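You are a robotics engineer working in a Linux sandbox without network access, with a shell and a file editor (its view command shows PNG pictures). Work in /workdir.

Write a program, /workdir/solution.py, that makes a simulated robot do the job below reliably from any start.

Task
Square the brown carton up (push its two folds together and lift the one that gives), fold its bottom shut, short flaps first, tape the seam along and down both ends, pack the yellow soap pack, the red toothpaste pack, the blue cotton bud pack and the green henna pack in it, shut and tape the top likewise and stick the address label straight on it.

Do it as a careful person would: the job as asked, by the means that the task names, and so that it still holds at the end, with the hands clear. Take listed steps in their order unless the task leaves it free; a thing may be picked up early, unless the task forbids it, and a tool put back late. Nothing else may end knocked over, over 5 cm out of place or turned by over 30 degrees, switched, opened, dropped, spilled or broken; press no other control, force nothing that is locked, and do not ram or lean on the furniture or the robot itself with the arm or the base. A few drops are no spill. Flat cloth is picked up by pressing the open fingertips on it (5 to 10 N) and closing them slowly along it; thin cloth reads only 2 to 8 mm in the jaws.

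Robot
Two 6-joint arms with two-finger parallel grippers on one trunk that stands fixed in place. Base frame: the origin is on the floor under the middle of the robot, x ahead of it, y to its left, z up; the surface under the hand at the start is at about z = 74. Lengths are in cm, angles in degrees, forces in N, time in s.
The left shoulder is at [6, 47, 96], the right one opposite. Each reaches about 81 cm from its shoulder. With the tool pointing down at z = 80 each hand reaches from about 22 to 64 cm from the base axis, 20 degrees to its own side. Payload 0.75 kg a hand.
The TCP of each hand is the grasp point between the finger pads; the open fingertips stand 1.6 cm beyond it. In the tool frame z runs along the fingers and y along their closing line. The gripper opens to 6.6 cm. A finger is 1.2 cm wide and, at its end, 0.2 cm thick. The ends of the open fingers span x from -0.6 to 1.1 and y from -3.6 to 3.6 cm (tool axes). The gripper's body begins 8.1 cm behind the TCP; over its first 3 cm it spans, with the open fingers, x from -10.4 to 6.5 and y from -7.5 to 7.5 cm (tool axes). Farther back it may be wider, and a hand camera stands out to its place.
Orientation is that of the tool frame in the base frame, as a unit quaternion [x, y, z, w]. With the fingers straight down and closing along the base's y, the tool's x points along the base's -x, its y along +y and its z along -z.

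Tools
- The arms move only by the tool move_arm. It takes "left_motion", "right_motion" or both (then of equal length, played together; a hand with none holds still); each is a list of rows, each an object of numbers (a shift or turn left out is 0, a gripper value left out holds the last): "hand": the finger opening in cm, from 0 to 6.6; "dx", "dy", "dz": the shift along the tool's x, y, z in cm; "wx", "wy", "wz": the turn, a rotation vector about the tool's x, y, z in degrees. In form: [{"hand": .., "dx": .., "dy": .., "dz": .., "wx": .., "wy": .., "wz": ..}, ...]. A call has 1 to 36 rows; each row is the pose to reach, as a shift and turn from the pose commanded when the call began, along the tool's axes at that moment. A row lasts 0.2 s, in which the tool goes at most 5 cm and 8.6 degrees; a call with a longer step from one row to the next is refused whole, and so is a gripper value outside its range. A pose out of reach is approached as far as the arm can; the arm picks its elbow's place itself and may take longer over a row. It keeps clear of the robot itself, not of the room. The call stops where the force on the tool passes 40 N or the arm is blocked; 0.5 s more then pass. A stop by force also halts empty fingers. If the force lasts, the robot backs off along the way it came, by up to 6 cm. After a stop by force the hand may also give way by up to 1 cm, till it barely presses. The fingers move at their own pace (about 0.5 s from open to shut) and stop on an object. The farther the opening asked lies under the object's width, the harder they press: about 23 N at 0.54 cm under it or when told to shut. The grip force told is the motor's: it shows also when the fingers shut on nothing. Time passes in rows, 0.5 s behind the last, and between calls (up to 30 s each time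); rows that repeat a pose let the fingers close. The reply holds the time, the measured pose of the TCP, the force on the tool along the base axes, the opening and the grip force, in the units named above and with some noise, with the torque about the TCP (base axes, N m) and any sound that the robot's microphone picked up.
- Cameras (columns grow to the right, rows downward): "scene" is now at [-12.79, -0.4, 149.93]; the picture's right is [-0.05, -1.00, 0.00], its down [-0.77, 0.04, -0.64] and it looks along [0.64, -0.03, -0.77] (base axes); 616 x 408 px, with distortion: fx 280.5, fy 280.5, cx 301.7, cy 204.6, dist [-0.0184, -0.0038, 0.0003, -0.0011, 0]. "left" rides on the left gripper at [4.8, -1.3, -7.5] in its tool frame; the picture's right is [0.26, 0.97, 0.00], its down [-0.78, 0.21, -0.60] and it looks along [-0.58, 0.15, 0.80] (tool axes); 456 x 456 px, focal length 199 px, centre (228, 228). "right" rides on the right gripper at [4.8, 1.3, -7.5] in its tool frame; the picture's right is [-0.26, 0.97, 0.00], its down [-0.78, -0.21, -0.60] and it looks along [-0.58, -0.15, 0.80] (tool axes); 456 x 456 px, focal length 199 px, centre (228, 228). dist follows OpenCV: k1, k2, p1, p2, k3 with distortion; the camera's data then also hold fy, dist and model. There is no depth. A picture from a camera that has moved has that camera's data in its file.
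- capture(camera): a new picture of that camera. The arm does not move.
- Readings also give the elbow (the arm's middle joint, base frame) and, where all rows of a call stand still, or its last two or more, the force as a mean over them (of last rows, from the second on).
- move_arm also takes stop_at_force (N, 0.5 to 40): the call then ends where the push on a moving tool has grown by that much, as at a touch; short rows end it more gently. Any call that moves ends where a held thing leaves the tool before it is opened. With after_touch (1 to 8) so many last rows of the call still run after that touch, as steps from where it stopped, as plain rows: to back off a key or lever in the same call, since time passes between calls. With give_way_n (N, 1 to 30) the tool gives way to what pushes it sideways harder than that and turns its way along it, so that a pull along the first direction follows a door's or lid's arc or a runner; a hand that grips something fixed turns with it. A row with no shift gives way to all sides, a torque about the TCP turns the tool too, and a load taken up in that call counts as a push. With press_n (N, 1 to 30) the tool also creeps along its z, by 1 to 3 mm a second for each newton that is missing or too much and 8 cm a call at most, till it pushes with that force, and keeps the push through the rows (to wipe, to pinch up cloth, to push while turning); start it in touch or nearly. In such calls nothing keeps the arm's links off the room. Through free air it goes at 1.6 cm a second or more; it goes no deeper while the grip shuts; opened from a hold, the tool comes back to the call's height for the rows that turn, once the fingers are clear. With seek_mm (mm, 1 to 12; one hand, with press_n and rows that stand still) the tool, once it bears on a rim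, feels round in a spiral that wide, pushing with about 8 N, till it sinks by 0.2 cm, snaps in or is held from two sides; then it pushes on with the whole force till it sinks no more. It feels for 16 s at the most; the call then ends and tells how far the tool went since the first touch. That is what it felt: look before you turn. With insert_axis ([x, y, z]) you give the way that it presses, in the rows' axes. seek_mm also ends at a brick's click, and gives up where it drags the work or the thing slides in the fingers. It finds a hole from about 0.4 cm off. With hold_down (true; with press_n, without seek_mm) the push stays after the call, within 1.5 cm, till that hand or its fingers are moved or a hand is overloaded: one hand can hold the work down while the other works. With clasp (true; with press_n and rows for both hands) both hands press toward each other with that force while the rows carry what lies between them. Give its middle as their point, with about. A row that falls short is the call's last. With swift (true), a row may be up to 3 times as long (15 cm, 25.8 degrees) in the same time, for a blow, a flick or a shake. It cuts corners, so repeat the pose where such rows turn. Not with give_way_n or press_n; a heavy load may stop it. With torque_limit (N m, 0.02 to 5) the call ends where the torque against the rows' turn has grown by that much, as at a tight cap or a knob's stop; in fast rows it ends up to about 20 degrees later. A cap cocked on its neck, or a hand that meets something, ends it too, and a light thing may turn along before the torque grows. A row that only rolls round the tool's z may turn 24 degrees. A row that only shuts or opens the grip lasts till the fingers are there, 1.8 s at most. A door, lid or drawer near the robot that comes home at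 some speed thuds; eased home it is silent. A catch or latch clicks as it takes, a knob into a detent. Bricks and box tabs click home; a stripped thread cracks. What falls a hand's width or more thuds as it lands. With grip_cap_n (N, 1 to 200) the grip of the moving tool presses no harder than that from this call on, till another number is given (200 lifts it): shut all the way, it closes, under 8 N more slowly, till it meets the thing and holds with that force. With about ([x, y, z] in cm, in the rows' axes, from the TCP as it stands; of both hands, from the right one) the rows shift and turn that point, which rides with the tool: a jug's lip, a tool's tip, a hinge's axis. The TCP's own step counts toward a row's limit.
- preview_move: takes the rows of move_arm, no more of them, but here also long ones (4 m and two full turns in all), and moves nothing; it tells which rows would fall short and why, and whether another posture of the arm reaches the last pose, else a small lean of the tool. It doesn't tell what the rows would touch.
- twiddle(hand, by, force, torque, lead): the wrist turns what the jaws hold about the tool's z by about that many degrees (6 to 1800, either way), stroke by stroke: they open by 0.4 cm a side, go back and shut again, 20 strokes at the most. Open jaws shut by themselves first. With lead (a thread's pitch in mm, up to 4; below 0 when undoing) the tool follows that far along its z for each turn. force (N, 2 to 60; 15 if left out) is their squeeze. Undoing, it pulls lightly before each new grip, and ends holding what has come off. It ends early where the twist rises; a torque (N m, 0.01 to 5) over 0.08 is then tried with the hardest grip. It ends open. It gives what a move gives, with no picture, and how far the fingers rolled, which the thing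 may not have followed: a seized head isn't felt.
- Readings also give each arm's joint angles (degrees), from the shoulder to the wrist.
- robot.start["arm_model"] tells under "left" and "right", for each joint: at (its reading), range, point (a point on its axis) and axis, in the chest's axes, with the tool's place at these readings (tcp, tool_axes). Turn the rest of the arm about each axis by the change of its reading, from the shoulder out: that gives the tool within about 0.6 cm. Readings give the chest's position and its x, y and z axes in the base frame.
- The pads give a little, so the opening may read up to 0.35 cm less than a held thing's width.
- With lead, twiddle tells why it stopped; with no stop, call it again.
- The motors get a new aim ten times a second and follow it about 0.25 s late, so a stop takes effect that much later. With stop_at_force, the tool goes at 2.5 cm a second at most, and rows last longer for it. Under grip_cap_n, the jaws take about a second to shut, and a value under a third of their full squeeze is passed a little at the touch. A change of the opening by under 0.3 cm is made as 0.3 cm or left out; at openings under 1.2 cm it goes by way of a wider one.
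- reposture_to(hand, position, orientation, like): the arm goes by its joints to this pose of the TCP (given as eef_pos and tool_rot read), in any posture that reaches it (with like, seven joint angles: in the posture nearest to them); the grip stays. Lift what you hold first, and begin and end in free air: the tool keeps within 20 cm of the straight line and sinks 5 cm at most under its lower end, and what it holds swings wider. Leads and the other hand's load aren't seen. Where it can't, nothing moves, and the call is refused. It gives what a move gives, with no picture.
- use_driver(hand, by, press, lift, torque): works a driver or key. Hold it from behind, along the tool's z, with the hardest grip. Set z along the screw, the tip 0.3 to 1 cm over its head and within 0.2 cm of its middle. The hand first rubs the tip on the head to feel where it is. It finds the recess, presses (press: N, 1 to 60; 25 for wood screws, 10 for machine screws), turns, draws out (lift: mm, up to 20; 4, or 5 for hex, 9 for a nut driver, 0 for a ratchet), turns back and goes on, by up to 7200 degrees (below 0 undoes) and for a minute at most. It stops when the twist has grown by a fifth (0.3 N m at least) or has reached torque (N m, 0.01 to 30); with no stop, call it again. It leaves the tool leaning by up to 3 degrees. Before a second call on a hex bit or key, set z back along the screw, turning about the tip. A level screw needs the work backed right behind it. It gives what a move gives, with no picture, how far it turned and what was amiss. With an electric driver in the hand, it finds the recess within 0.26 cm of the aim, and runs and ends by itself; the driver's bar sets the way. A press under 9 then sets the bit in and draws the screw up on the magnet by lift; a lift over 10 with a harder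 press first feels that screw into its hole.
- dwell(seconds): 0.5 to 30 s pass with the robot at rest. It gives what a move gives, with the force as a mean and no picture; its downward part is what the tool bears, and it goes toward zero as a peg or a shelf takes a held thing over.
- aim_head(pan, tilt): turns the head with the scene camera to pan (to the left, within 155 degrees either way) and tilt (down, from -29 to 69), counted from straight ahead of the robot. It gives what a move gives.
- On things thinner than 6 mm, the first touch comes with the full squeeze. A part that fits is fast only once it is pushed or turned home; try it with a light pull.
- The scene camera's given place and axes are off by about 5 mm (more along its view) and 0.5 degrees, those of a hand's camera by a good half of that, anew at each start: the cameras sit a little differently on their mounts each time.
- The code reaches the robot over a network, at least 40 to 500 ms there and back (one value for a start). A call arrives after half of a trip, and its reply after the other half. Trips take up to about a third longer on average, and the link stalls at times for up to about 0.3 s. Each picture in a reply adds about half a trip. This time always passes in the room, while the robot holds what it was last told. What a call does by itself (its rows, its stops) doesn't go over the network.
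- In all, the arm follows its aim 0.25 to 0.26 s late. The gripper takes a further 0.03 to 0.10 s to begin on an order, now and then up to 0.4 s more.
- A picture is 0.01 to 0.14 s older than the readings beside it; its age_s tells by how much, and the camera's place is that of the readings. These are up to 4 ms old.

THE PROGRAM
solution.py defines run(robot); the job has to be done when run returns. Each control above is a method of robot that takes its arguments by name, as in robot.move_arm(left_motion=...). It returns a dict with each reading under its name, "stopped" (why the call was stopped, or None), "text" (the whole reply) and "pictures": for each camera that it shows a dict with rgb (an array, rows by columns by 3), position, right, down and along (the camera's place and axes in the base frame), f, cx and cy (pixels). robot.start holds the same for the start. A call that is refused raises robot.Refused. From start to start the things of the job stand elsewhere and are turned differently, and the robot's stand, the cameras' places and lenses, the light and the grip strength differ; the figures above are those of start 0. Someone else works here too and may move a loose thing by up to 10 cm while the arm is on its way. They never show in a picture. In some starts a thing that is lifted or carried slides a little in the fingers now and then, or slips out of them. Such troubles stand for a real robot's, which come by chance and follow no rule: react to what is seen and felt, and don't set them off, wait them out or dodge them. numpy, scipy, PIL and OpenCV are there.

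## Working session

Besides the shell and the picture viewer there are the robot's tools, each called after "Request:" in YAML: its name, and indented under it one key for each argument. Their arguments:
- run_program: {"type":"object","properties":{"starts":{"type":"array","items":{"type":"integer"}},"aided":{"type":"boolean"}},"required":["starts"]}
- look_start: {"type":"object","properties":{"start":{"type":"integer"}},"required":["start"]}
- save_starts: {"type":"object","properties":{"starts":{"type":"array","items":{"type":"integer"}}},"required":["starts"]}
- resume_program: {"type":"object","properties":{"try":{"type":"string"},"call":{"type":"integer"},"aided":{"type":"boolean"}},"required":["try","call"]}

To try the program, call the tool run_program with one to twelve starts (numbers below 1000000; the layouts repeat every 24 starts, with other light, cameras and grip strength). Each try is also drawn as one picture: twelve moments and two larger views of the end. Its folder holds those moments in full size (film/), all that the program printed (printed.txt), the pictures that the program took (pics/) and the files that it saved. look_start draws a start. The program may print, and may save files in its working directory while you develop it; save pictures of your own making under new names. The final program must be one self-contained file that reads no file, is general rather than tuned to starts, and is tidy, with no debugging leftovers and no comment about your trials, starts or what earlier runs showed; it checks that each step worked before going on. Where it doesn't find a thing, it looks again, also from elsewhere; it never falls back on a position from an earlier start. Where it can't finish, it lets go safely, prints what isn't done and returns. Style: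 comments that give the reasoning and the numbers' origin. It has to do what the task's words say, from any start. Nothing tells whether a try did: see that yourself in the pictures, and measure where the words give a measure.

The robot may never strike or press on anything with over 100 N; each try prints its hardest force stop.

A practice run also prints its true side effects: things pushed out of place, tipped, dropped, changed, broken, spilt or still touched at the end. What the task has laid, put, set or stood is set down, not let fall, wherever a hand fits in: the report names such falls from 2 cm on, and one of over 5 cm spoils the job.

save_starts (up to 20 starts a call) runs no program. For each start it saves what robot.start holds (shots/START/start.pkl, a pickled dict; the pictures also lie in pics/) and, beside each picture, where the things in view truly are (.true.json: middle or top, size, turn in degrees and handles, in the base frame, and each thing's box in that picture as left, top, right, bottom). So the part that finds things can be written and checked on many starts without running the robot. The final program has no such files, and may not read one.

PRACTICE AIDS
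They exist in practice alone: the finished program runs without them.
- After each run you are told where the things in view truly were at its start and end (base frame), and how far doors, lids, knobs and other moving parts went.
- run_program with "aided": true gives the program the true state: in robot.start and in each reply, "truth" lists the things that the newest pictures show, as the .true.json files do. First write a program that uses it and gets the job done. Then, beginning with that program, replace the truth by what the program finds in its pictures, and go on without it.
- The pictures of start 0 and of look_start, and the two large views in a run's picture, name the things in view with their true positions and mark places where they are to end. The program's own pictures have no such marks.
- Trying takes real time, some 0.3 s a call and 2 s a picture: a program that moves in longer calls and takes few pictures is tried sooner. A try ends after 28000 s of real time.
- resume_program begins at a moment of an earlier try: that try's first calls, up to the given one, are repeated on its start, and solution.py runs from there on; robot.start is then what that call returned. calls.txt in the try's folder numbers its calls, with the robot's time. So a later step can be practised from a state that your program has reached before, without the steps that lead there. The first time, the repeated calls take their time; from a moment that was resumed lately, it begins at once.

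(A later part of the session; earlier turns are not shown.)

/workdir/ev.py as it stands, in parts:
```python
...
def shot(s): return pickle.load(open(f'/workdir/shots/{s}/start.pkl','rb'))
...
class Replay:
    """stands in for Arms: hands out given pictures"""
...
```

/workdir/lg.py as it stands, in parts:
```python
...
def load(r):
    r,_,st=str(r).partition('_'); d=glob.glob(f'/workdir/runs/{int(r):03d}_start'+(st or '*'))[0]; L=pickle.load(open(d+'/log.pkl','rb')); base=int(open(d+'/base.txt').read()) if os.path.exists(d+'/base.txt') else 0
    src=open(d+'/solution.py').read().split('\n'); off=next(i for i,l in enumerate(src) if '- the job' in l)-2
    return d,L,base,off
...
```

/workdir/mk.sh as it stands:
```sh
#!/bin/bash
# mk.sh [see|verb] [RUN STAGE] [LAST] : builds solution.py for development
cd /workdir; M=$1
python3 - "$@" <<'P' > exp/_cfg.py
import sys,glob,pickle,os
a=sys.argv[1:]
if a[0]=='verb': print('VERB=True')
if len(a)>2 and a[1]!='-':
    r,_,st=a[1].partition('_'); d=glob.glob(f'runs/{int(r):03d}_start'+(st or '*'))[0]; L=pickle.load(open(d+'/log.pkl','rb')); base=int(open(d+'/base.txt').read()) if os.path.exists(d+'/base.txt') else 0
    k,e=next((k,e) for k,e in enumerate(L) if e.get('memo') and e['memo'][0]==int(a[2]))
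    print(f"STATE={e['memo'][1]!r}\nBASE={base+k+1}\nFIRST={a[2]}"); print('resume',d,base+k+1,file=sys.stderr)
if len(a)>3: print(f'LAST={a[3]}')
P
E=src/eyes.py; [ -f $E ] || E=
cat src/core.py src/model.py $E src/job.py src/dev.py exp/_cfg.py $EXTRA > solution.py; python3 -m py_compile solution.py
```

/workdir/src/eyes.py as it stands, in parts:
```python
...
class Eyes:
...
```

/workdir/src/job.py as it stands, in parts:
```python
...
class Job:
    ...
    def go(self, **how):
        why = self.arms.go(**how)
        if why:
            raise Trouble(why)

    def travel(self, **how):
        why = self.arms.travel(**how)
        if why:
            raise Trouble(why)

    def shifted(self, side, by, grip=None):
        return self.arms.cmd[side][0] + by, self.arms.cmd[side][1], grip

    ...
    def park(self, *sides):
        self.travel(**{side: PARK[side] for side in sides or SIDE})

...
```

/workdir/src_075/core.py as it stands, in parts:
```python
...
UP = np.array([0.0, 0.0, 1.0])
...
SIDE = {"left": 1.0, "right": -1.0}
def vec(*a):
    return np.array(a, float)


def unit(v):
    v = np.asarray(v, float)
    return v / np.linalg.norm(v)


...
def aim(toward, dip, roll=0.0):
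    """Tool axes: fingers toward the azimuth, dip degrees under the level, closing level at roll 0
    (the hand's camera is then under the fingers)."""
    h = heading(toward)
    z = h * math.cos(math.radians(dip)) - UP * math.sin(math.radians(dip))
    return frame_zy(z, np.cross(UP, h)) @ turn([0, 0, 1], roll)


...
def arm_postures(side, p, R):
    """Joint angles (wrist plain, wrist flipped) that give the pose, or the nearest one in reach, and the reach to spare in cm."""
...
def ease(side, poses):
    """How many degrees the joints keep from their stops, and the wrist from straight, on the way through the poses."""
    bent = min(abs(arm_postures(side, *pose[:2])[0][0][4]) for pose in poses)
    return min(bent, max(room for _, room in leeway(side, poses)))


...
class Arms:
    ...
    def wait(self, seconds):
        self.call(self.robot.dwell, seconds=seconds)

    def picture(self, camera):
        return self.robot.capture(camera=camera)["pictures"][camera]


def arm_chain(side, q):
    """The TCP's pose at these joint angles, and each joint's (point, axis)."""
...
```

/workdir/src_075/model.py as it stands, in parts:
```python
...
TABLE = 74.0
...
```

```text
truly, at the start (base frame, cm): brown carton middle [41.3, 5.4, 74.2], turned -84.0 degrees; yellow soap pack middle [29.8, 25.4, 76.4], turned 2.0 degrees; brown carton inside top [37.1, 4.9, 81.8], turned -84.0 degrees; red toothpaste pack middle [31.8, 34.5, 76.4], turned 2.0 degrees; blue cotton bud pack middle [47.0, 35.0, 76.6], turned 2.0 degrees; green henna pack middle [44.8, 25.9, 76.5], turned 2.0 degrees; address label middle [48.9, -46.7, 82.3], turned -76.0 degrees; brown carton back bottom flap middle [34.3, -10.5, 75.1], turned to 0.0 degrees (shut 90.0, open 0.0); brown carton back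 wall middle [42.9, -9.5, 75.1], turned to 178.0 degrees (shut 90.0, open 0.0); brown carton front bottom flap middle [32.7, 4.4, 74.2], turned to 0.0 degrees (shut 90.0, open 0.0); brown carton left bottom flap middle [32.7, 7.9, 74.8], turned to 0.0 degrees (shut 90.0, open 0.0); brown carton back top flap middle [51.5, -8.6, 75.1], turned to 0.0 degrees (shut 90.0, open 0.0); brown carton left wall middle [40.9, 8.9, 74.8], turned to 2.0 degrees (shut 90.0, open 0.0); brown carton front top flap middle [49.8, 6.3, 74.2], turned to 0.0 degrees (shut 90.0, open 0.0); brown carton left top flap middle [49.1, 9.8, 74.8], turned to 0.0 degrees (shut 90.0, open 0.0); beige parts board middle [38.2, 29.7, 74.4], turned -88.0 degrees
truly, at the end (base frame, cm): brown carton middle [42.2, -15.2, 79.0], turned 180.0 degrees; yellow soap pack middle [40.2, -4.2, 76.2], turned -7.0 degrees; red toothpaste pack middle [40.7, -11.0, 76.3], turned 0.0 degrees; blue cotton bud pack middle [41.1, -3.0, 79.6], turned -6.0 degrees; green henna pack middle [40.0, -10.9, 79.6], turned -1.0 degrees; address label middle [42.8, -10.8, 84.0], turned -92.0 degrees; red tape gun middle [43.2, -34.6, 77.7], turned 6.0 degrees; label feeder middle [51.4, -46.0, 78.5], turned -76.0 degrees; black parts board middle [43.8, -40.7, 74.4], turned -76.0 degrees; brown carton front top flap middle [42.2, -11.4, 83.8], turned to 90.3 degrees (shut 90.0, open 0.0); beige parts board middle [38.2, 29.7, 74.4], turned -88.0 degrees; yellow t-shirt middle [61.9, 51.2, 77.4], its own corners (two of the hem, then the upper outer ends) [[57.9, 49.0, 74.5], [61.6, 48.8, 74.6], [68.2, 43.3, 74.5], [61.7, 57.3, 77.8]], the middle of its top edge [66.5, 53.5, 74.6], 19% lying open; white wash tub middle [61.8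, 50.0, 78.0], turned -90.0 degrees; brown carton right top flap middle [34.7, -7.5, 83.4], turned to 90.0 degrees (shut 90.0, open 0.0); brown carton left top flap middle [49.5, -7.6, 82.7], turned to 101.2 degrees (shut 90.0, open 0.0); brown carton front bottom flap middle [42.2, -11.4, 74.2], turned to 90.0 degrees (shut 90.0, open 0.0)
truly, parts that move: brown carton back bottom flap turns from 90 (shut) to 0 (open) degrees: 0 at the start, 0 to 91.3 on the way, 90 at the end; brown carton back wall turns from 90 (shut) to 0 (open) degrees: 178 at the start, 45 to 178 on the way, 91.2 at the end; brown carton front bottom flap turns from 90 (shut) to 0 (open) degrees: 0 at the start, 0 to 91 on the way, 90 at the end; brown carton left bottom flap turns from 90 (shut) to 0 (open) degrees: 0 at the start, 0 to 168.3 on the way, 89.7 at the end; brown carton back top flap turns from 90 (shut) to 0 (open) degrees: 0 at the start, -105.8 to 90.7 on the way, 90.1 at the end; brown carton left wall turns from 90 (shut) to 0 (open) degrees: 2 at the start, 2 to 135 on the way, 88.8 at the end; brown carton front top flap turns from 90 (shut) to 0 (open) degrees: 0 at the start, -98.2 to 91.3 on the way, 90.3 at the end; brown carton left top flap turns from 90 (shut) to 0 (open) degrees: 0 at the start, 0 to 170.6 on the way, 101.2 at the end
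#0@0 cal 0.89 #1@44 #2@93 #3@108 #4@120 tail ############. 1 #5@180 #6@196 #7@300 tail ############# 1 #8@398 label [ 1.  -3.7 -0.7]
DONE

start 38: the program ran to its end; ended at 952 s after 455 calls; force stops 0; side effects: none; picture: runs/076_start38/film.png
truly, at the start (base frame, cm): yellow soap pack middle [41.5, 26.6, 76.4], turned -2.0 degrees; brown carton inside top [44.4, 6.7, 81.8], turned -88.0 degrees; red toothpaste pack middle [44.0, 35.5, 76.4], turned -2.0 degrees; blue cotton bud pack middle [59.2, 35.0, 76.6], turned -2.0 degrees; green henna pack middle [56.5, 26.1, 76.5], turned -2.0 degrees; address label middle [54.8, -47.4, 82.3], turned -83.0 degrees; brown carton back bottom flap middle [40.6, -8.4, 75.1], turned to 0.0 degrees (shut 90.0, open 0.0); brown carton front bottom flap middle [40.0, 6.5, 74.2], turned to 0.0 degrees (shut 90.0, open 0.0); brown carton left bottom flap middle [40.3, 10.1, 74.8], turned to 0.0 degrees (shut 90.0, open 0.0); brown carton back wall middle [49.3, -8.1, 75.1], turned to 178.0 degrees (shut 90.0, open 0.0); brown carton left wall middle [48.5, 10.4, 74.8], turned to 2.0 degrees (shut 90.0, open 0.0); brown carton back top flap middle [57.9, -7.7, 75.1], turned to 0.0 degrees (shut 90.0, open 0.0); beige parts board middle [50.1, 30.3, 74.4], turned -92.0 degrees; brown carton front top flap middle [57.3, 7.3, 74.2], turned to 0.0 degrees (shut 90.0, open 0.0); brown carton left top flap middle [56.7, 10.8, 74.8], turned to 0.0 degrees (shut 90.0, open 0.0)
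truly, at the end (base frame, cm): brown carton middle [42.4, -15.4, 79.0], turned 179.0 degrees; yellow soap pack middle [40.9, -4.5, 76.2], turned -8.0 degrees; red toothpaste pack middle [39.6, -11.2, 76.3], turned 0.0 degrees; blue cotton bud pack middle [40.1, -3.2, 79.6], turned -7.0 degrees; green henna pack middle [39.6, -11.1, 79.6], turned -2.0 degrees; address label middle [41.9, -10.7, 84.1], turned -89.0 degrees; red tape gun middle [49.9, -34.7, 77.7], turned 6.0 degrees; black parts board middle [50.5, -40.8, 74.4], turned -83.0 degrees; label feeder middle [57.5, -47.0, 78.5], turned -83.0 degrees; brown carton front top flap middle [42.4, -11.6, 83.8], turned to 90.3 degrees (shut 90.0, open 0.0); brown carton right top flap middle [35.0, -7.7, 83.4], turned to 90.0 degrees (shut 90.0, open 0.0); beige parts board middle [50.1, 30.3, 74.4], turned -92.0 degrees; brown carton left top flap middle [49.9, -7.8, 82.5], turned to 104.4 degrees (shut 90.0, open 0.0); brown carton front bottom flap middle [42.4, -11.6, 74.2], turned to 90.0 degrees (shut 90.0, open 0.0); brown carton back top flap middle [42.4, -3.9, 83.8], turned to 90.1 degrees (shut 90.0, open 0.0); brown carton right wall middle [31.2, -7.6, 79.0], turned to 89.6 degrees (shut 90.0, open 0.0)
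truly, parts that move: brown carton back bottom flap turns from 90 (shut) to 0 (open) degrees: 0 at the start, 0 to 91.5 on the way, 90 at the end; brown carton front bottom flap turns from 90 (shut) to 0 (open) degrees: 0 at the start, 0 to 91.3 on the way, 90 at the end; brown carton left bottom flap turns from 90 (shut) to 0 (open) degrees: 0 at the start, 0 to 172 on the way, 89.7 at the end; brown carton back wall turns from 90 (shut) to 0 (open) degrees: 178 at the start, 45 to 178 on the way, 90.4 at the end; brown carton left wall turns from 90 (shut) to 0 (open) degrees: 2 at the start, 2 to 135 on the way, 89.6 at the end; brown carton back top flap turns from 90 (shut) to 0 (open) degrees: 0 at the start, -102.2 to 91.1 on the way, 90.1 at the end; brown carton front top flap turns from 90 (shut) to 0 (open) degrees: 0 at the start, -96.9 to 91.3 on the way, 90.3 at the end; brown carton left top flap turns from 90 (shut) to 0 (open) degrees: 0 at the start, 0 to 172 on the way, 104.4 at the end
#0@0 cal 0.88 #1@44 #2@95 #3@110 #4@124 tail ############. 1 #5@186 #6@202 #7@315 tail ############# 1 #8@416    upr 42.3,-8.0 y-1 c93 f111/76/115/97 TRUE upr 42.4,-7.7 y-0 c90 f90/104/90/90 t0
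label [-0.5 -3.   1.4]
DONE

start 41: the program ran to its end; ended at 915 s after 430 calls; force stops 0; side effects: none; picture: runs/076_start41/film.png
truly, at the start (base frame, cm): brown carton middle [37.0, 6.1, 74.2], turned -97.0 degrees; yellow soap pack middle [30.3, 26.8, 76.4], turned 0.0 degrees; brown carton inside top [32.8, 6.6, 81.8], turned -97.0 degrees; red toothpaste pack middle [32.6, 35.8, 76.4], turned 0.0 degrees; blue cotton bud pack middle [47.8, 35.8, 76.6], turned 0.0 degrees; green henna pack middle [45.3, 26.8, 76.5], turned 0.0 degrees; address label middle [43.9, -46.1, 82.3], turned -94.0 degrees; brown carton back wall middle [35.3, -8.8, 75.1], turned to 178.0 degrees (shut 90.0, open 0.0); beige parts board middle [38.8, 30.8, 74.4], turned -90.0 degrees; brown carton back bottom flap middle [26.7, -7.8, 75.1], turned to 0.0 degrees (shut 90.0, open 0.0); brown carton back top flap middle [43.8, -9.8, 75.1], turned to 0.0 degrees (shut 90.0, open 0.0); brown carton left wall middle [37.4, 9.6, 74.8], turned to 2.0 degrees (shut 90.0, open 0.0); brown carton front bottom flap middle [28.4, 7.1, 74.2], turned to 0.0 degrees (shut 90.0, open 0.0); brown carton front top flap middle [45.6, 5.1, 74.2], turned to 0.0 degrees (shut 90.0, open 0.0); brown carton left bottom flap middle [29.2, 10.5, 74.8], turned to 0.0 degrees (shut 90.0, open 0.0); brown carton left top flap middle [45.6, 8.6, 74.8], turned to 0.0 degrees (shut 90.0, open 0.0)
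truly, at the end (base frame, cm): brown carton middle [42.7, -15.2, 79.0], turned 180.0 degrees; yellow soap pack middle [41.4, -4.1, 76.2], turned -5.0 degrees; brown carton inside top [42.8, -7.6, 74.8], turned 180.0 degrees; red toothpaste pack middle [40.1, -11.2, 76.3], turned 1.0 degrees; blue cotton bud pack middle [40.7, -3.1, 79.6], turned -9.0 degrees; green henna pack middle [40.2, -11.1, 79.6], turned -1.0 degrees; address label middle [42.8, -11.3, 84.0], turned -90.0 degrees; label feeder middle [46.5, -46.3, 78.5], turned -94.0 degrees; red tape gun middle [42.0, -31.7, 77.7], turned -4.0 degrees; black parts board middle [40.9, -38.8, 74.4], turned -94.0 degrees; brown carton front top flap middle [42.8, -11.4, 83.8], turned to 90.3 degrees (shut 90.0, open 0.0); beige parts board middle [38.8, 30.8, 74.4], turned -90.0 degrees; yellow t-shirt middle [61.9, 51.2, 77.4], its own corners (two of the hem, then the upper outer ends) [[57.9, 49.0, 74.5], [61.6, 48.8, 74.6], [68.2, 43.3, 74.5], [61.7, 57.3, 77.8]], the middle of its top edge [66.5, 53.5, 74.6], 19% lying open; white wash tub middle [61.8, 50.0, 78.0], turned -90.0 degrees; brown carton right top flap middle [35.3, -7.5, 83.4], turned to 90.0 degrees (shut 90.0, open 0.0); brown carton left top flap middle [50.1, -7.6, 82.7], turned to 101.0 degrees (shut 90.0, open 0.0)
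truly, parts that move: brown carton back wall turns from 90 (shut) to 0 (open) degrees: 178 at the start, 45 to 178 on the way, 91 at the end; brown carton back bottom flap turns from 90 (shut) to 0 (open) degrees: 0 at the start, 0 to 91.3 on the way, 90 at the end; brown carton back top flap turns from 90 (shut) to 0 (open) degrees: 0 at the start, -104.8 to 90.9 on the way, 90.1 at the end; brown carton left wall turns from 90 (shut) to 0 (open) degrees: 2 at the start, 2 to 135 on the way, 89 at the end; brown carton front bottom flap turns from 90 (shut) to 0 (open) degrees: 0 at the start, 0 to 91.1 on the way, 90 at the end; brown carton front top flap turns from 90 (shut) to 0 (open) degrees: 0 at the start, -99.8 to 91.5 on the way, 90.3 at the end; brown carton left bottom flap turns from 90 (shut) to 0 (open) degrees: 0 at the start, 0 to 172 on the way, 89.7 at the end; brown carton left top flap turns from 90 (shut) to 0 (open) degrees: 0 at the start, 0 to 168.5 on the way, 101 at the end
#0@0 cal 0.82 #1@44 #2@93 #3@108 #4@120 tail ############. 1 #5@178 #6@194 #7@296 tail ############# 1 #8@391 label [-0.  -4.1 -0.5]
DONE

start 43: the program ran to its end; ended at 1010 s after 446 calls; force stops 0; side effects: none; picture: runs/076_start43/film.png
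truly, at the start (base frame, cm): yellow soap pack middle [40.3, 21.8, 76.4], turned 0.0 degrees; brown carton inside top [43.5, 1.5, 81.8], turned -90.0 degrees; red toothpaste pack middle [42.6, 30.8, 76.4], turned 0.0 degrees; blue cotton bud pack middle [57.8, 30.8, 76.6], turned 0.0 degrees; green henna pack middle [55.3, 21.8, 76.5], turned 0.0 degrees; address label middle [52.3, -48.0, 82.3], turned -90.0 degrees; beige parts board middle [48.8, 25.8, 74.4], turned -90.0 degrees; brown carton back bottom flap middle [39.1, -13.5, 75.1], turned to 0.0 degrees (shut 90.0, open 0.0); brown carton left bottom flap middle [39.5, 5.0, 74.8], turned to 0.0 degrees (shut 90.0, open 0.0); brown carton front bottom flap middle [39.1, 1.5, 74.2], turned to 0.0 degrees (shut 90.0, open 0.0); brown carton left wall middle [47.7, 5.0, 74.8], turned to 2.0 degrees (shut 90.0, open 0.0); brown carton back wall middle [47.7, -13.5, 75.1], turned to 178.0 degrees (shut 90.0, open 0.0); brown carton left top flap middle [56.0, 5.0, 74.8], turned to 0.0 degrees (shut 90.0, open 0.0); brown carton front top flap middle [56.4, 1.5, 74.2], turned to 0.0 degrees (shut 90.0, open 0.0); brown carton back top flap middle [56.4, -13.5, 75.1], turned to 0.0 degrees (shut 90.0, open 0.0); red tape gun middle [48.7, -34.2, 77.7], turned 0.0 degrees
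truly, at the end (base frame, cm): brown carton middle [42.0, -15.6, 79.0], turned 179.0 degrees; yellow soap pack middle [40.1, -5.0, 76.2], turned -5.0 degrees; red toothpaste pack middle [39.3, -11.6, 76.3], turned -1.0 degrees; blue cotton bud pack middle [40.1, -3.3, 79.6], turned -7.0 degrees; green henna pack middle [39.4, -11.2, 79.6], turned -1.0 degrees; address label middle [42.1, -11.0, 84.0], turned -90.0 degrees; red tape gun middle [49.6, -34.1, 77.7], turned -1.0 degrees; black parts board middle [48.8, -41.0, 74.4], turned -90.0 degrees; label feeder middle [54.9, -48.0, 78.5], turned -90.0 degrees; brown carton front top flap middle [42.0, -11.8, 83.8], turned to 90.3 degrees (shut 90.0, open 0.0); brown carton right top flap middle [34.5, -7.8, 83.4], turned to 90.0 degrees (shut 90.0, open 0.0); brown carton left top flap middle [49.3, -8.0, 82.7], turned to 100.7 degrees (shut 90.0, open 0.0); beige parts board middle [48.8, 25.8, 74.4], turned -90.0 degrees; brown carton front bottom flap middle [42.0, -11.8, 74.2], turned to 90.0 degrees (shut 90.0, open 0.0); brown carton back top flap middle [41.8, -4.0, 83.8], turned to 90.1 degrees (shut 90.0, open 0.0); brown carton right wall middle [30.7, -7.8, 79.0], turned to 88.9 degrees (shut 90.0, open 0.0)
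truly, parts that move: brown carton back bottom flap turns from 90 (shut) to 0 (open) degrees: 0 at the start, 0 to 91.2 on the way, 90 at the end; brown carton left bottom flap turns from 90 (shut) to 0 (open) degrees: 0 at the start, 0 to 172 on the way, 89.7 at the end; brown carton front bottom flap turns from 90 (shut) to 0 (open) degrees: 0 at the start, 0 to 91 on the way, 90 at the end; brown carton left wall turns from 90 (shut) to 0 (open) degrees: 2 at the start, 2 to 135 on the way, 88.9 at the end; brown carton back wall turns from 90 (shut) to 0 (open) degrees: 178 at the start, 45 to 178 on the way, 91.1 at the end; brown carton left top flap turns from 90 (shut) to 0 (open) degrees: 0 at the start, 0 to 167.6 on the way, 100.7 at the end; brown carton front top flap turns from 90 (shut) to 0 (open) degrees: 0 at the start, -100.3 to 91.5 on the way, 90.3 at the end; brown carton back top flap turns from 90 (shut) to 0 (open) degrees: 0 at the start, -100.8 to 90.8 on the way, 90.1 at the end
#0@0 cal 0.84 #1@44 #2@95 #3@110 #4@123 tail ############. 1 #5@182 #6@198 #7@314 tail ############# 1 #8@407    upr 42.2,-7.5 y-0 c93 f90/68/116/97 TRUE upr 41.9,-7.9 y-0 c91 f90/101/90/90 t0
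label [ 0.5 -3.6  1. ]
DONE
```

View /workdir/runs/076_start36/film.png

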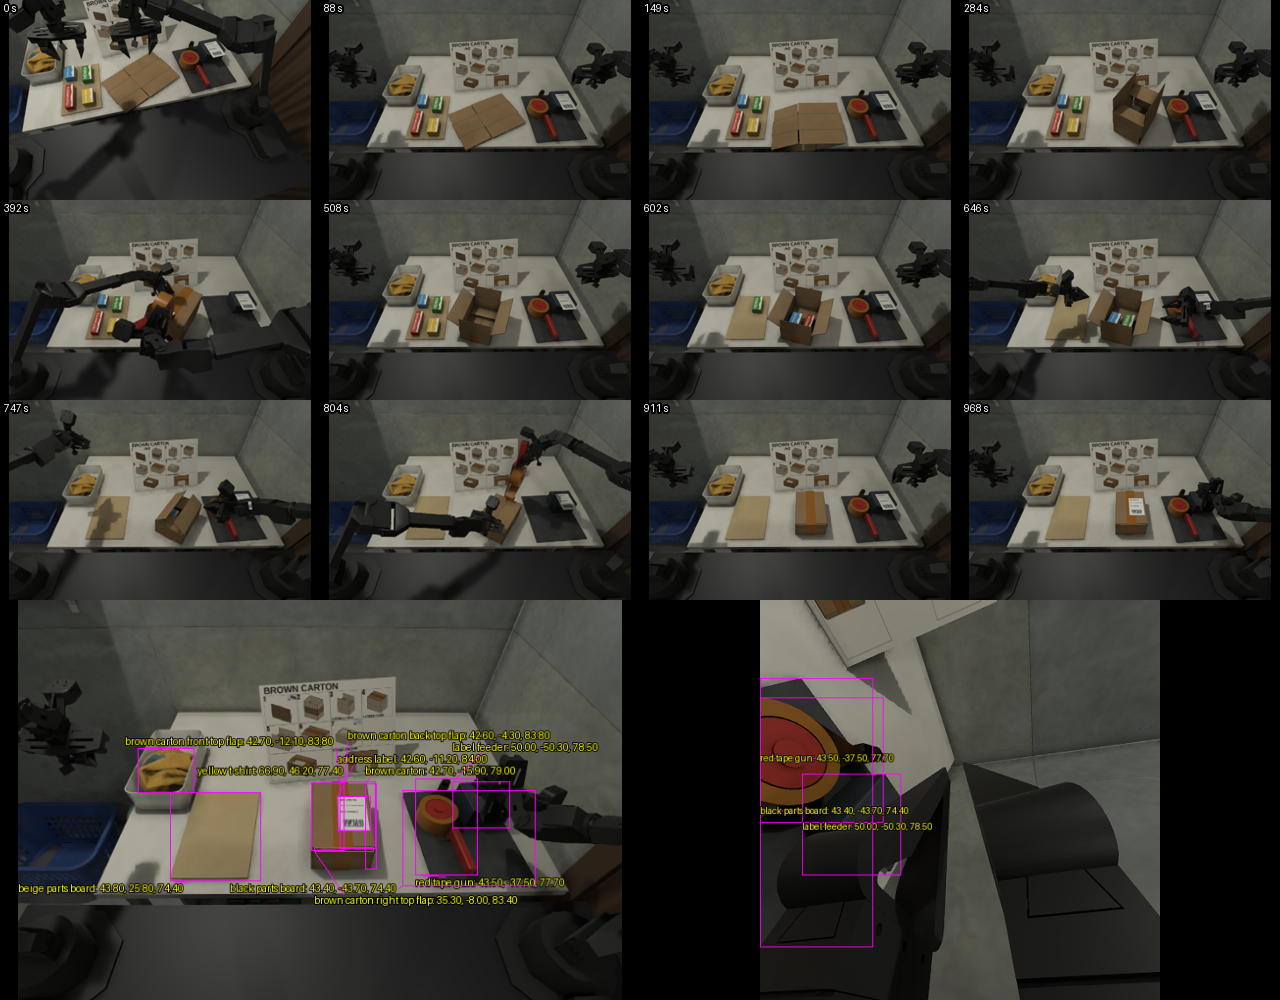

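```bash
cd /workdir && cp -r src src_076 && ls runs/076_start36 runs/076_start36/film | head -40; python3 - <<'E'
from lg import *
for r in ('76_36','76_43','76_39'):
    d,L,base,off=load(r)
    print(r,[(k+1,next(n for n,_ in e['stack'] if n not in('g','call','play','go','travel')),str(e['heard'])[:30]) for k,e in enumerate(L) if e.get('heard')])
E
```

```text
runs/076_start36:
calls.txt
film
film.png
log.pkl
pics
printed.txt
solution.py

runs/076_start36/film:
00_0s.png
01_88s.png
02_149s.png
03_284s.png
04_392s.png
05_508s.png
06_602s.png
07_646s.png
08_747s.png
09_804s.png
10_911s.png
11_968s.png
76_36 [(162, 'tape_far_wall', 'rip, rip'), (164, 'lay_strip', 'rip, rip, rip, rip'), (169, 'lay_strip', 'rip, rip, rip, rip'), (175, 'tape_near_wall', 'rip, rip'), (177, 'step', 'snap'), (374, 'tape_far_wall', 'rip, snap, rip'), (375, 'tape_far_wall', 'rip'), (377, 'lay_strip', 'rip, rip, rip, rip'), (384, 'lay_strip', 'rip, rip, rip, rip'), (390, 'tape_near_wall', 'rip, rip, snap, rip'), (392, 'step', 'snap')]
76_43 [(154, 'tape_far_wall', 'rip'), (155, 'tape_far_wall', 'rip'), (157, 'lay_strip', 'rip, rip, rip, rip, rip'), (162, 'lay_strip', 'rip, rip, rip, rip'), (168, 'tape_near_wall', 'rip, rip'), (170, 'step', 'snap'), (375, 'tape_far_wall', 'rip, snap, rip'), (376, 'tape_far_wall', 'rip'), (378, 'lay_strip', 'rip, rip, rip, rip, rip'), (385, 'lay_strip', 'rip, rip, rip, rip'), (391, 'tape_near_wall', 'rip, rip, snap, rip'), (392, 'lay_strip', 'rip'), (393, 'step', 'snap')]
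76_39 [(149, 'tape_far_wall', 'rip, rip'), (151, 'lay_strip', 'rip, rip, rip, rip, rip'), (156, 'lay_strip', 'rip, rip, rip, rip'), (162, 'tape_near_wall', 'rip, rip'), (164, 'step', 'snap'), (376, 'tape_far_wall', 'rip, snap, rip'), (377, 'tape_far_wall', 'rip'), (378, 'lay_strip', 'rip'), (379, 'lay_strip', 'rip, rip, rip, rip'), (386, 'lay_strip', 'rip, rip, rip, rip'), (392, 'tape_near_wall', 'rip, rip, snap, rip'), (393, 'lay_strip', 'rip'), (394, 'step', 'snap')]
```

```bash
cd /workdir && cat > exp/k1.py <<'E'

def _inspect(self):
    box=self.box; ims=[]
    def see(side,cam_at,R):
        o,a=self.eyes.mount[side]
        try:
            self.travel(**{side:(cam_at-R@o,R,6.6)}); self.arms.wait(0.5); ims.append(self.arms.picture(side)['rgb'])
        except Trouble as t: print(t)
    far=box.top+11.35*box.u
    see('right',far+13*box.u+13*UP,aim(box.yaw,80,180))
    see('right',far+13*box.u+8*UP,aim(box.yaw,88,180))
    self.go(right=self.shifted('right',10*UP)); self.park('right')
    near=box.top-11.35*box.u
    see('left',near-10*box.u+9*box.n+9*UP,aim(box.yaw-40,80,0))
    self.go(left=self.shifted('left',10*UP)); self.park('left')
    cv2.imwrite('ends.png',np.hstack(ims)[...,::-1])
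Job.label=_inspect
E
EXTRA=exp/k1.py ./mk.sh see 76_36 8
```

```text
resume runs/076_start36 407
```

Request:
resume_program:
  try: "runs/076_start36"
  call: 407
  aided: true

```text
start 36: the program ran to its end; ended at 911 s after 14 calls; force stops 0; side effects: none; picture: runs/077_start36/film.png
truly, at the start (base frame, cm): brown carton middle [38.3, 0.5, 74.2], turned -63.0 degrees; yellow soap pack middle [35.3, 21.8, 76.4], turned 0.0 degrees; brown carton inside top [34.6, -1.4, 81.8], turned -63.0 degrees; red toothpaste pack middle [37.6, 30.8, 76.4], turned 0.0 degrees; blue cotton bud pack middle [52.8, 30.8, 76.6], turned 0.0 degrees; green henna pack middle [50.3, 21.8, 76.5], turned 0.0 degrees; address label middle [47.4, -50.4, 82.3], turned -86.0 degrees; brown carton left bottom flap middle [29.4, 0.0, 74.8], turned to 0.0 degrees (shut 90.0, open 0.0); brown carton front bottom flap middle [30.6, -3.4, 74.2], turned to 0.0 degrees (shut 90.0, open 0.0); brown carton left wall middle [36.8, 3.6, 74.8], turned to 2.0 degrees (shut 90.0, open 0.0); brown carton back bottom flap middle [37.3, -16.8, 75.1], turned to 0.0 degrees (shut 90.0, open 0.0); beige parts board middle [43.8, 25.8, 74.4], turned -90.0 degrees; brown carton left top flap middle [44.2, 7.3, 74.8], turned to 0.0 degrees (shut 90.0, open 0.0); brown carton back wall middle [45.0, -12.9, 75.1], turned to 178.0 degrees (shut 90.0, open 0.0); brown carton front top flap middle [46.1, 4.4, 74.2], turned to 0.0 degrees (shut 90.0, open 0.0); brown carton back top flap middle [52.8, -9.0, 75.1], turned to 0.0 degrees (shut 90.0, open 0.0)
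truly, at the end (base frame, cm): brown carton middle [35.0, -19.1, 79.0], turned 147.0 degrees; address label middle [47.4, -50.4, 82.3], turned -86.0 degrees; label feeder middle [50.0, -50.3, 78.5], turned -86.0 degrees; red tape gun middle [43.5, -37.5, 77.7], turned 4.0 degrees; black parts board middle [43.4, -43.7, 74.4], turned -86.0 degrees; beige parts board middle [43.8, 25.8, 74.4], turned -90.0 degrees; brown carton front top flap middle [37.1, -15.9, 83.8], turned to 90.3 degrees (shut 90.0, open 0.0); brown carton left top flap middle [45.3, -16.7, 82.5], turned to 104.3 degrees (shut 90.0, open 0.0); yellow t-shirt middle [66.9, 46.2, 77.4], its own corners (two of the hem, then the upper outer ends) [[62.9, 44.0, 74.5], [66.6, 43.8, 74.6], [73.2, 38.3, 74.5], [66.7, 52.3, 77.8]], the middle of its top edge [71.5, 48.5, 74.6], 19% lying open; brown carton left wall middle [48.4, -18.7, 79.0], turned to 88.8 degrees (shut 90.0, open 0.0); white wash tub middle [66.8, 45.0, 78.0], turned -90.0 degrees; brown carton back top flap middle [41.0, -9.3, 83.8], turned to 90.4 degrees (shut 90.0, open 0.0); brown carton right top flap middle [32.9, -8.5, 83.4], turned to 90.1 degrees (shut 90.0, open 0.0)
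truly, parts that move: brown carton left bottom flap turns from 90 (shut) to 0 (open) degrees: 0 at the start, 0 to 172 on the way, 89.7 at the end; brown carton front bottom flap turns from 90 (shut) to 0 (open) degrees: 0 at the start, 0 to 91 on the way, 90.1 at the end; brown carton left wall turns from 90 (shut) to 0 (open) degrees: 2 at the start, 2 to 135 on the way, 88.8 at the end; brown carton back bottom flap turns from 90 (shut) to 0 (open) degrees: 0 at the start, 0 to 91.3 on the way, 90.1 at the end; brown carton left top flap turns from 90 (shut) to 0 (open) degrees: 0 at the start, 0 to 172 on the way, 104.3 at the end; brown carton back wall turns from 90 (shut) to 0 (open) degrees: 178 at the start, 45 to 178 on the way, 91.2 at the end; brown carton front top flap turns from 90 (shut) to 0 (open) degrees: 0 at the start, -99.2 to 91.5 on the way, 90.3 at the end; brown carton back top flap turns from 90 (shut) to 0 (open) degrees: 0 at the start, -105.7 to 90.9 on the way, 90.4 at the end
#8@408 DONE
```

View /workdir/runs/077_start36/ends.png

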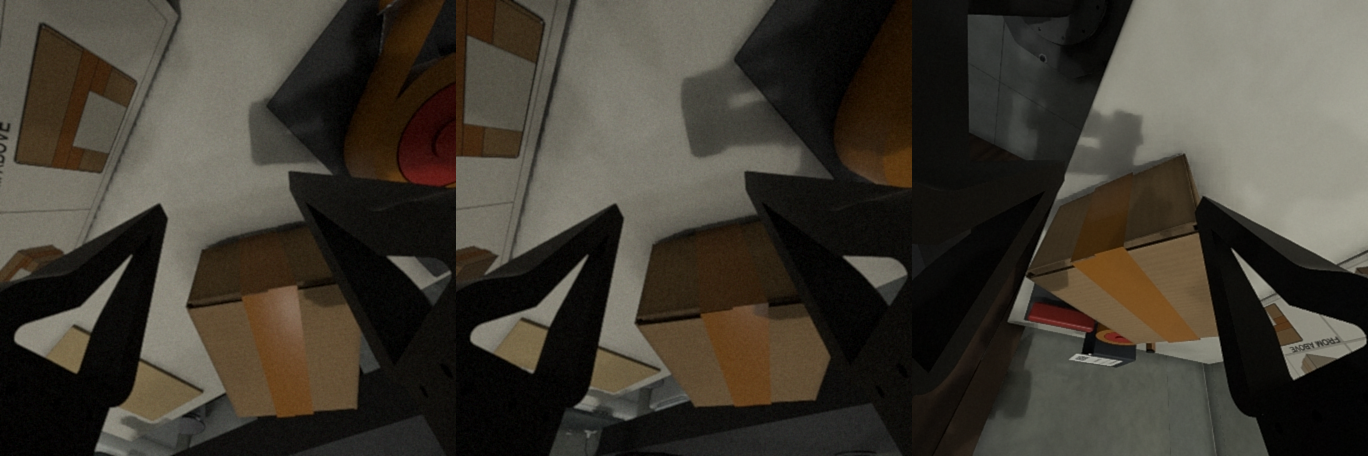

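```bash
cd /workdir && cat > exp/w1.py <<'E'
from ev import *
A=Replay(shot(0)); E=Eyes(A)
for toward,dip,roll in ((-20,45,135),(-30,45,135),(-40,45,150),(0,50,120),(-20,55,90),(-40,40,180),(0,45,135),(-20,60,110),(-30,50,120)):
    o=f"{toward,dip,roll} "
    for side,s in SIDE.items():
        origin,axes=E.mount[side]; R=aim(s*toward,dip,s*roll)
        for edge in (21,34):
            p=vec(edge+18,34*s,TABLE)-R@(origin+36*axes@unit([0,-.15,1]))
            qs,sp=arm_postures(side,p,R); q=qs[0]; el=arm_chain(side,q)[2][2][0]
            o+=f"| p{np.round(p)} sp{sp:.0f} e{ease(side,[(p,R)]):.0f} ely{el[1]:.0f} "
    print(o)
E
python3 -W ignore -c "exec(open('exp/w1.py').read())"; cat el.py | head -30
```

```text
(-20, 45, 135) | p[30. 48. 95.] sp42 e22 ely40 | p[43. 48. 95.] sp32 e28 ely47 | p[ 30. -48.  95.] sp42 e22 ely-40 | p[ 43. -48.  95.] sp32 e28 ely-47 
(-30, 45, 135) | p[33. 50. 95.] sp38 e30 ely43 | p[46. 50. 95.] sp28 e39 ely48 | p[ 33. -49.  95.] sp38 e30 ely-43 | p[ 46. -49.  95.] sp28 e39 ely-48 
(-40, 45, 150) | p[36. 48. 97.] sp34 e38 ely45 | p[49. 48. 97.] sp24 e47 ely49 | p[ 36. -48.  97.] sp34 e38 ely-45 | p[ 49. -48.  97.] sp24 e47 ely-49 
(0, 50, 120) | p[26. 46. 94.] sp45 e16 ely51 | p[39. 46. 94.] sp36 e17 ely47 | p[ 26. -45.  95.] sp45 e17 ely-52 | p[ 39. -45.  95.] sp36 e18 ely-47 
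(-20, 55, 90) | p[27. 51. 92.] sp43 e21 ely40 | p[40. 51. 92.] sp33 e31 ely47 | p[ 28. -50.  92.] sp42 e22 ely-40 | p[ 41. -50.  92.] sp33 e31 ely-47 
(-40, 40, 180) | p[33. 44. 98.] sp38 e30 ely43 | p[46. 44. 98.] sp28 e44 ely48 | p[ 32. -43.  98.] sp39 e29 ely-43 | p[ 45. -43.  98.] sp28 e44 ely-48 
(0, 45, 135) | p[26. 44. 95.] sp46 e15 ely56 | p[39. 44. 95.] sp37 e13 ely48 | p[ 26. -44.  95.] sp45 e16 ely-56 | p[ 39. -44.  95.] sp37 e13 ely-48 
(-20, 60, 110) | p[32. 49. 95.] sp36 e21 ely44 | p[45. 49. 95.] sp26 e19 ely48 | p[ 33. -49.  96.] sp36 e21 ely-44 | p[ 46. -49.  96.] sp26 e20 ely-48 
(-30, 50, 120) | p[33. 51. 94.] sp37 e33 ely44 | p[46. 51. 94.] sp27 e40 ely49 | p[ 33. -51.  95.] sp37 e33 ely-44 | p[ 46. -51.  95.] sp27 e40 ely-49 
#!/usr/bin/env python3
"""el.py RUN_START...: how far out the upper arm's corner and the wrist swing"""
from lg import *
G={}; exec(open('/workdir/src/core.py').read(),G)
import math
def rows_of(L,k,s):
    e=L[k]; prev=next((x for x in L[k-1::-1] if s+'_eef_pos' in x),None) if k else None
    if prev is None: return
    p0=np.array(prev[s+'_eef_pos']); R0=Rot.from_quat(prev[s+'_tool_rot']).as_matrix(); q=np.delete(prev[s+'_joint angles'],2)
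    for r in e['args'].get(s+'_motion',[]):
        p=p0+R0@[r['dx'],r['dy'],r['dz']]; R=R0@Rot.from_rotvec([r['wx'],r['wy'],r['wz']],degrees=True).as_matrix()
        try: q=G['posture'](s,p,R,near=q,margin=-30)
        except Exception: continue
        yield q,p,R
    if s+'_joint angles' in e: yield np.delete(e[s+'_joint angles'],2),np.array(e[s+'_eef_pos']),Rot.from_quat(e[s+'_tool_rot']).as_matrix()
if __name__=='__main__':
  for r in sys.argv[1:]:
    d,L,base,off=load(r); out={}
    for k,e in enumerate(L):
        for s,sg in(('left',1),('right',-1)):
            for q,p,R in rows_of(L,k,s):
                h=G['heading'](-sg*q[0]); c=G['SHOULDER'][s]+30*h*math.sin(math.radians(q[1])); w=p-20*R[:,2]
                nm=next((f'{n[:10]}:{l-off}' for n,l in e['stack'] if n not in('g','play','go','travel','repost','park','settle','call','wait','jaws')),'?')
                for tag,v in(('corner',sg*c[1]-52.5),('wrist',sg*w[1]-54),('back',-c[0]-13),('tcp',sg*p[1]-50)):
                    if v>0: out[s[0],tag,nm]=max(out.get((s[0],tag,nm),0),v)
    print(r,' '.join(f'{s}.{t}@{n}+{v:.1f}' for (s,t,n),v in out.items()))
```

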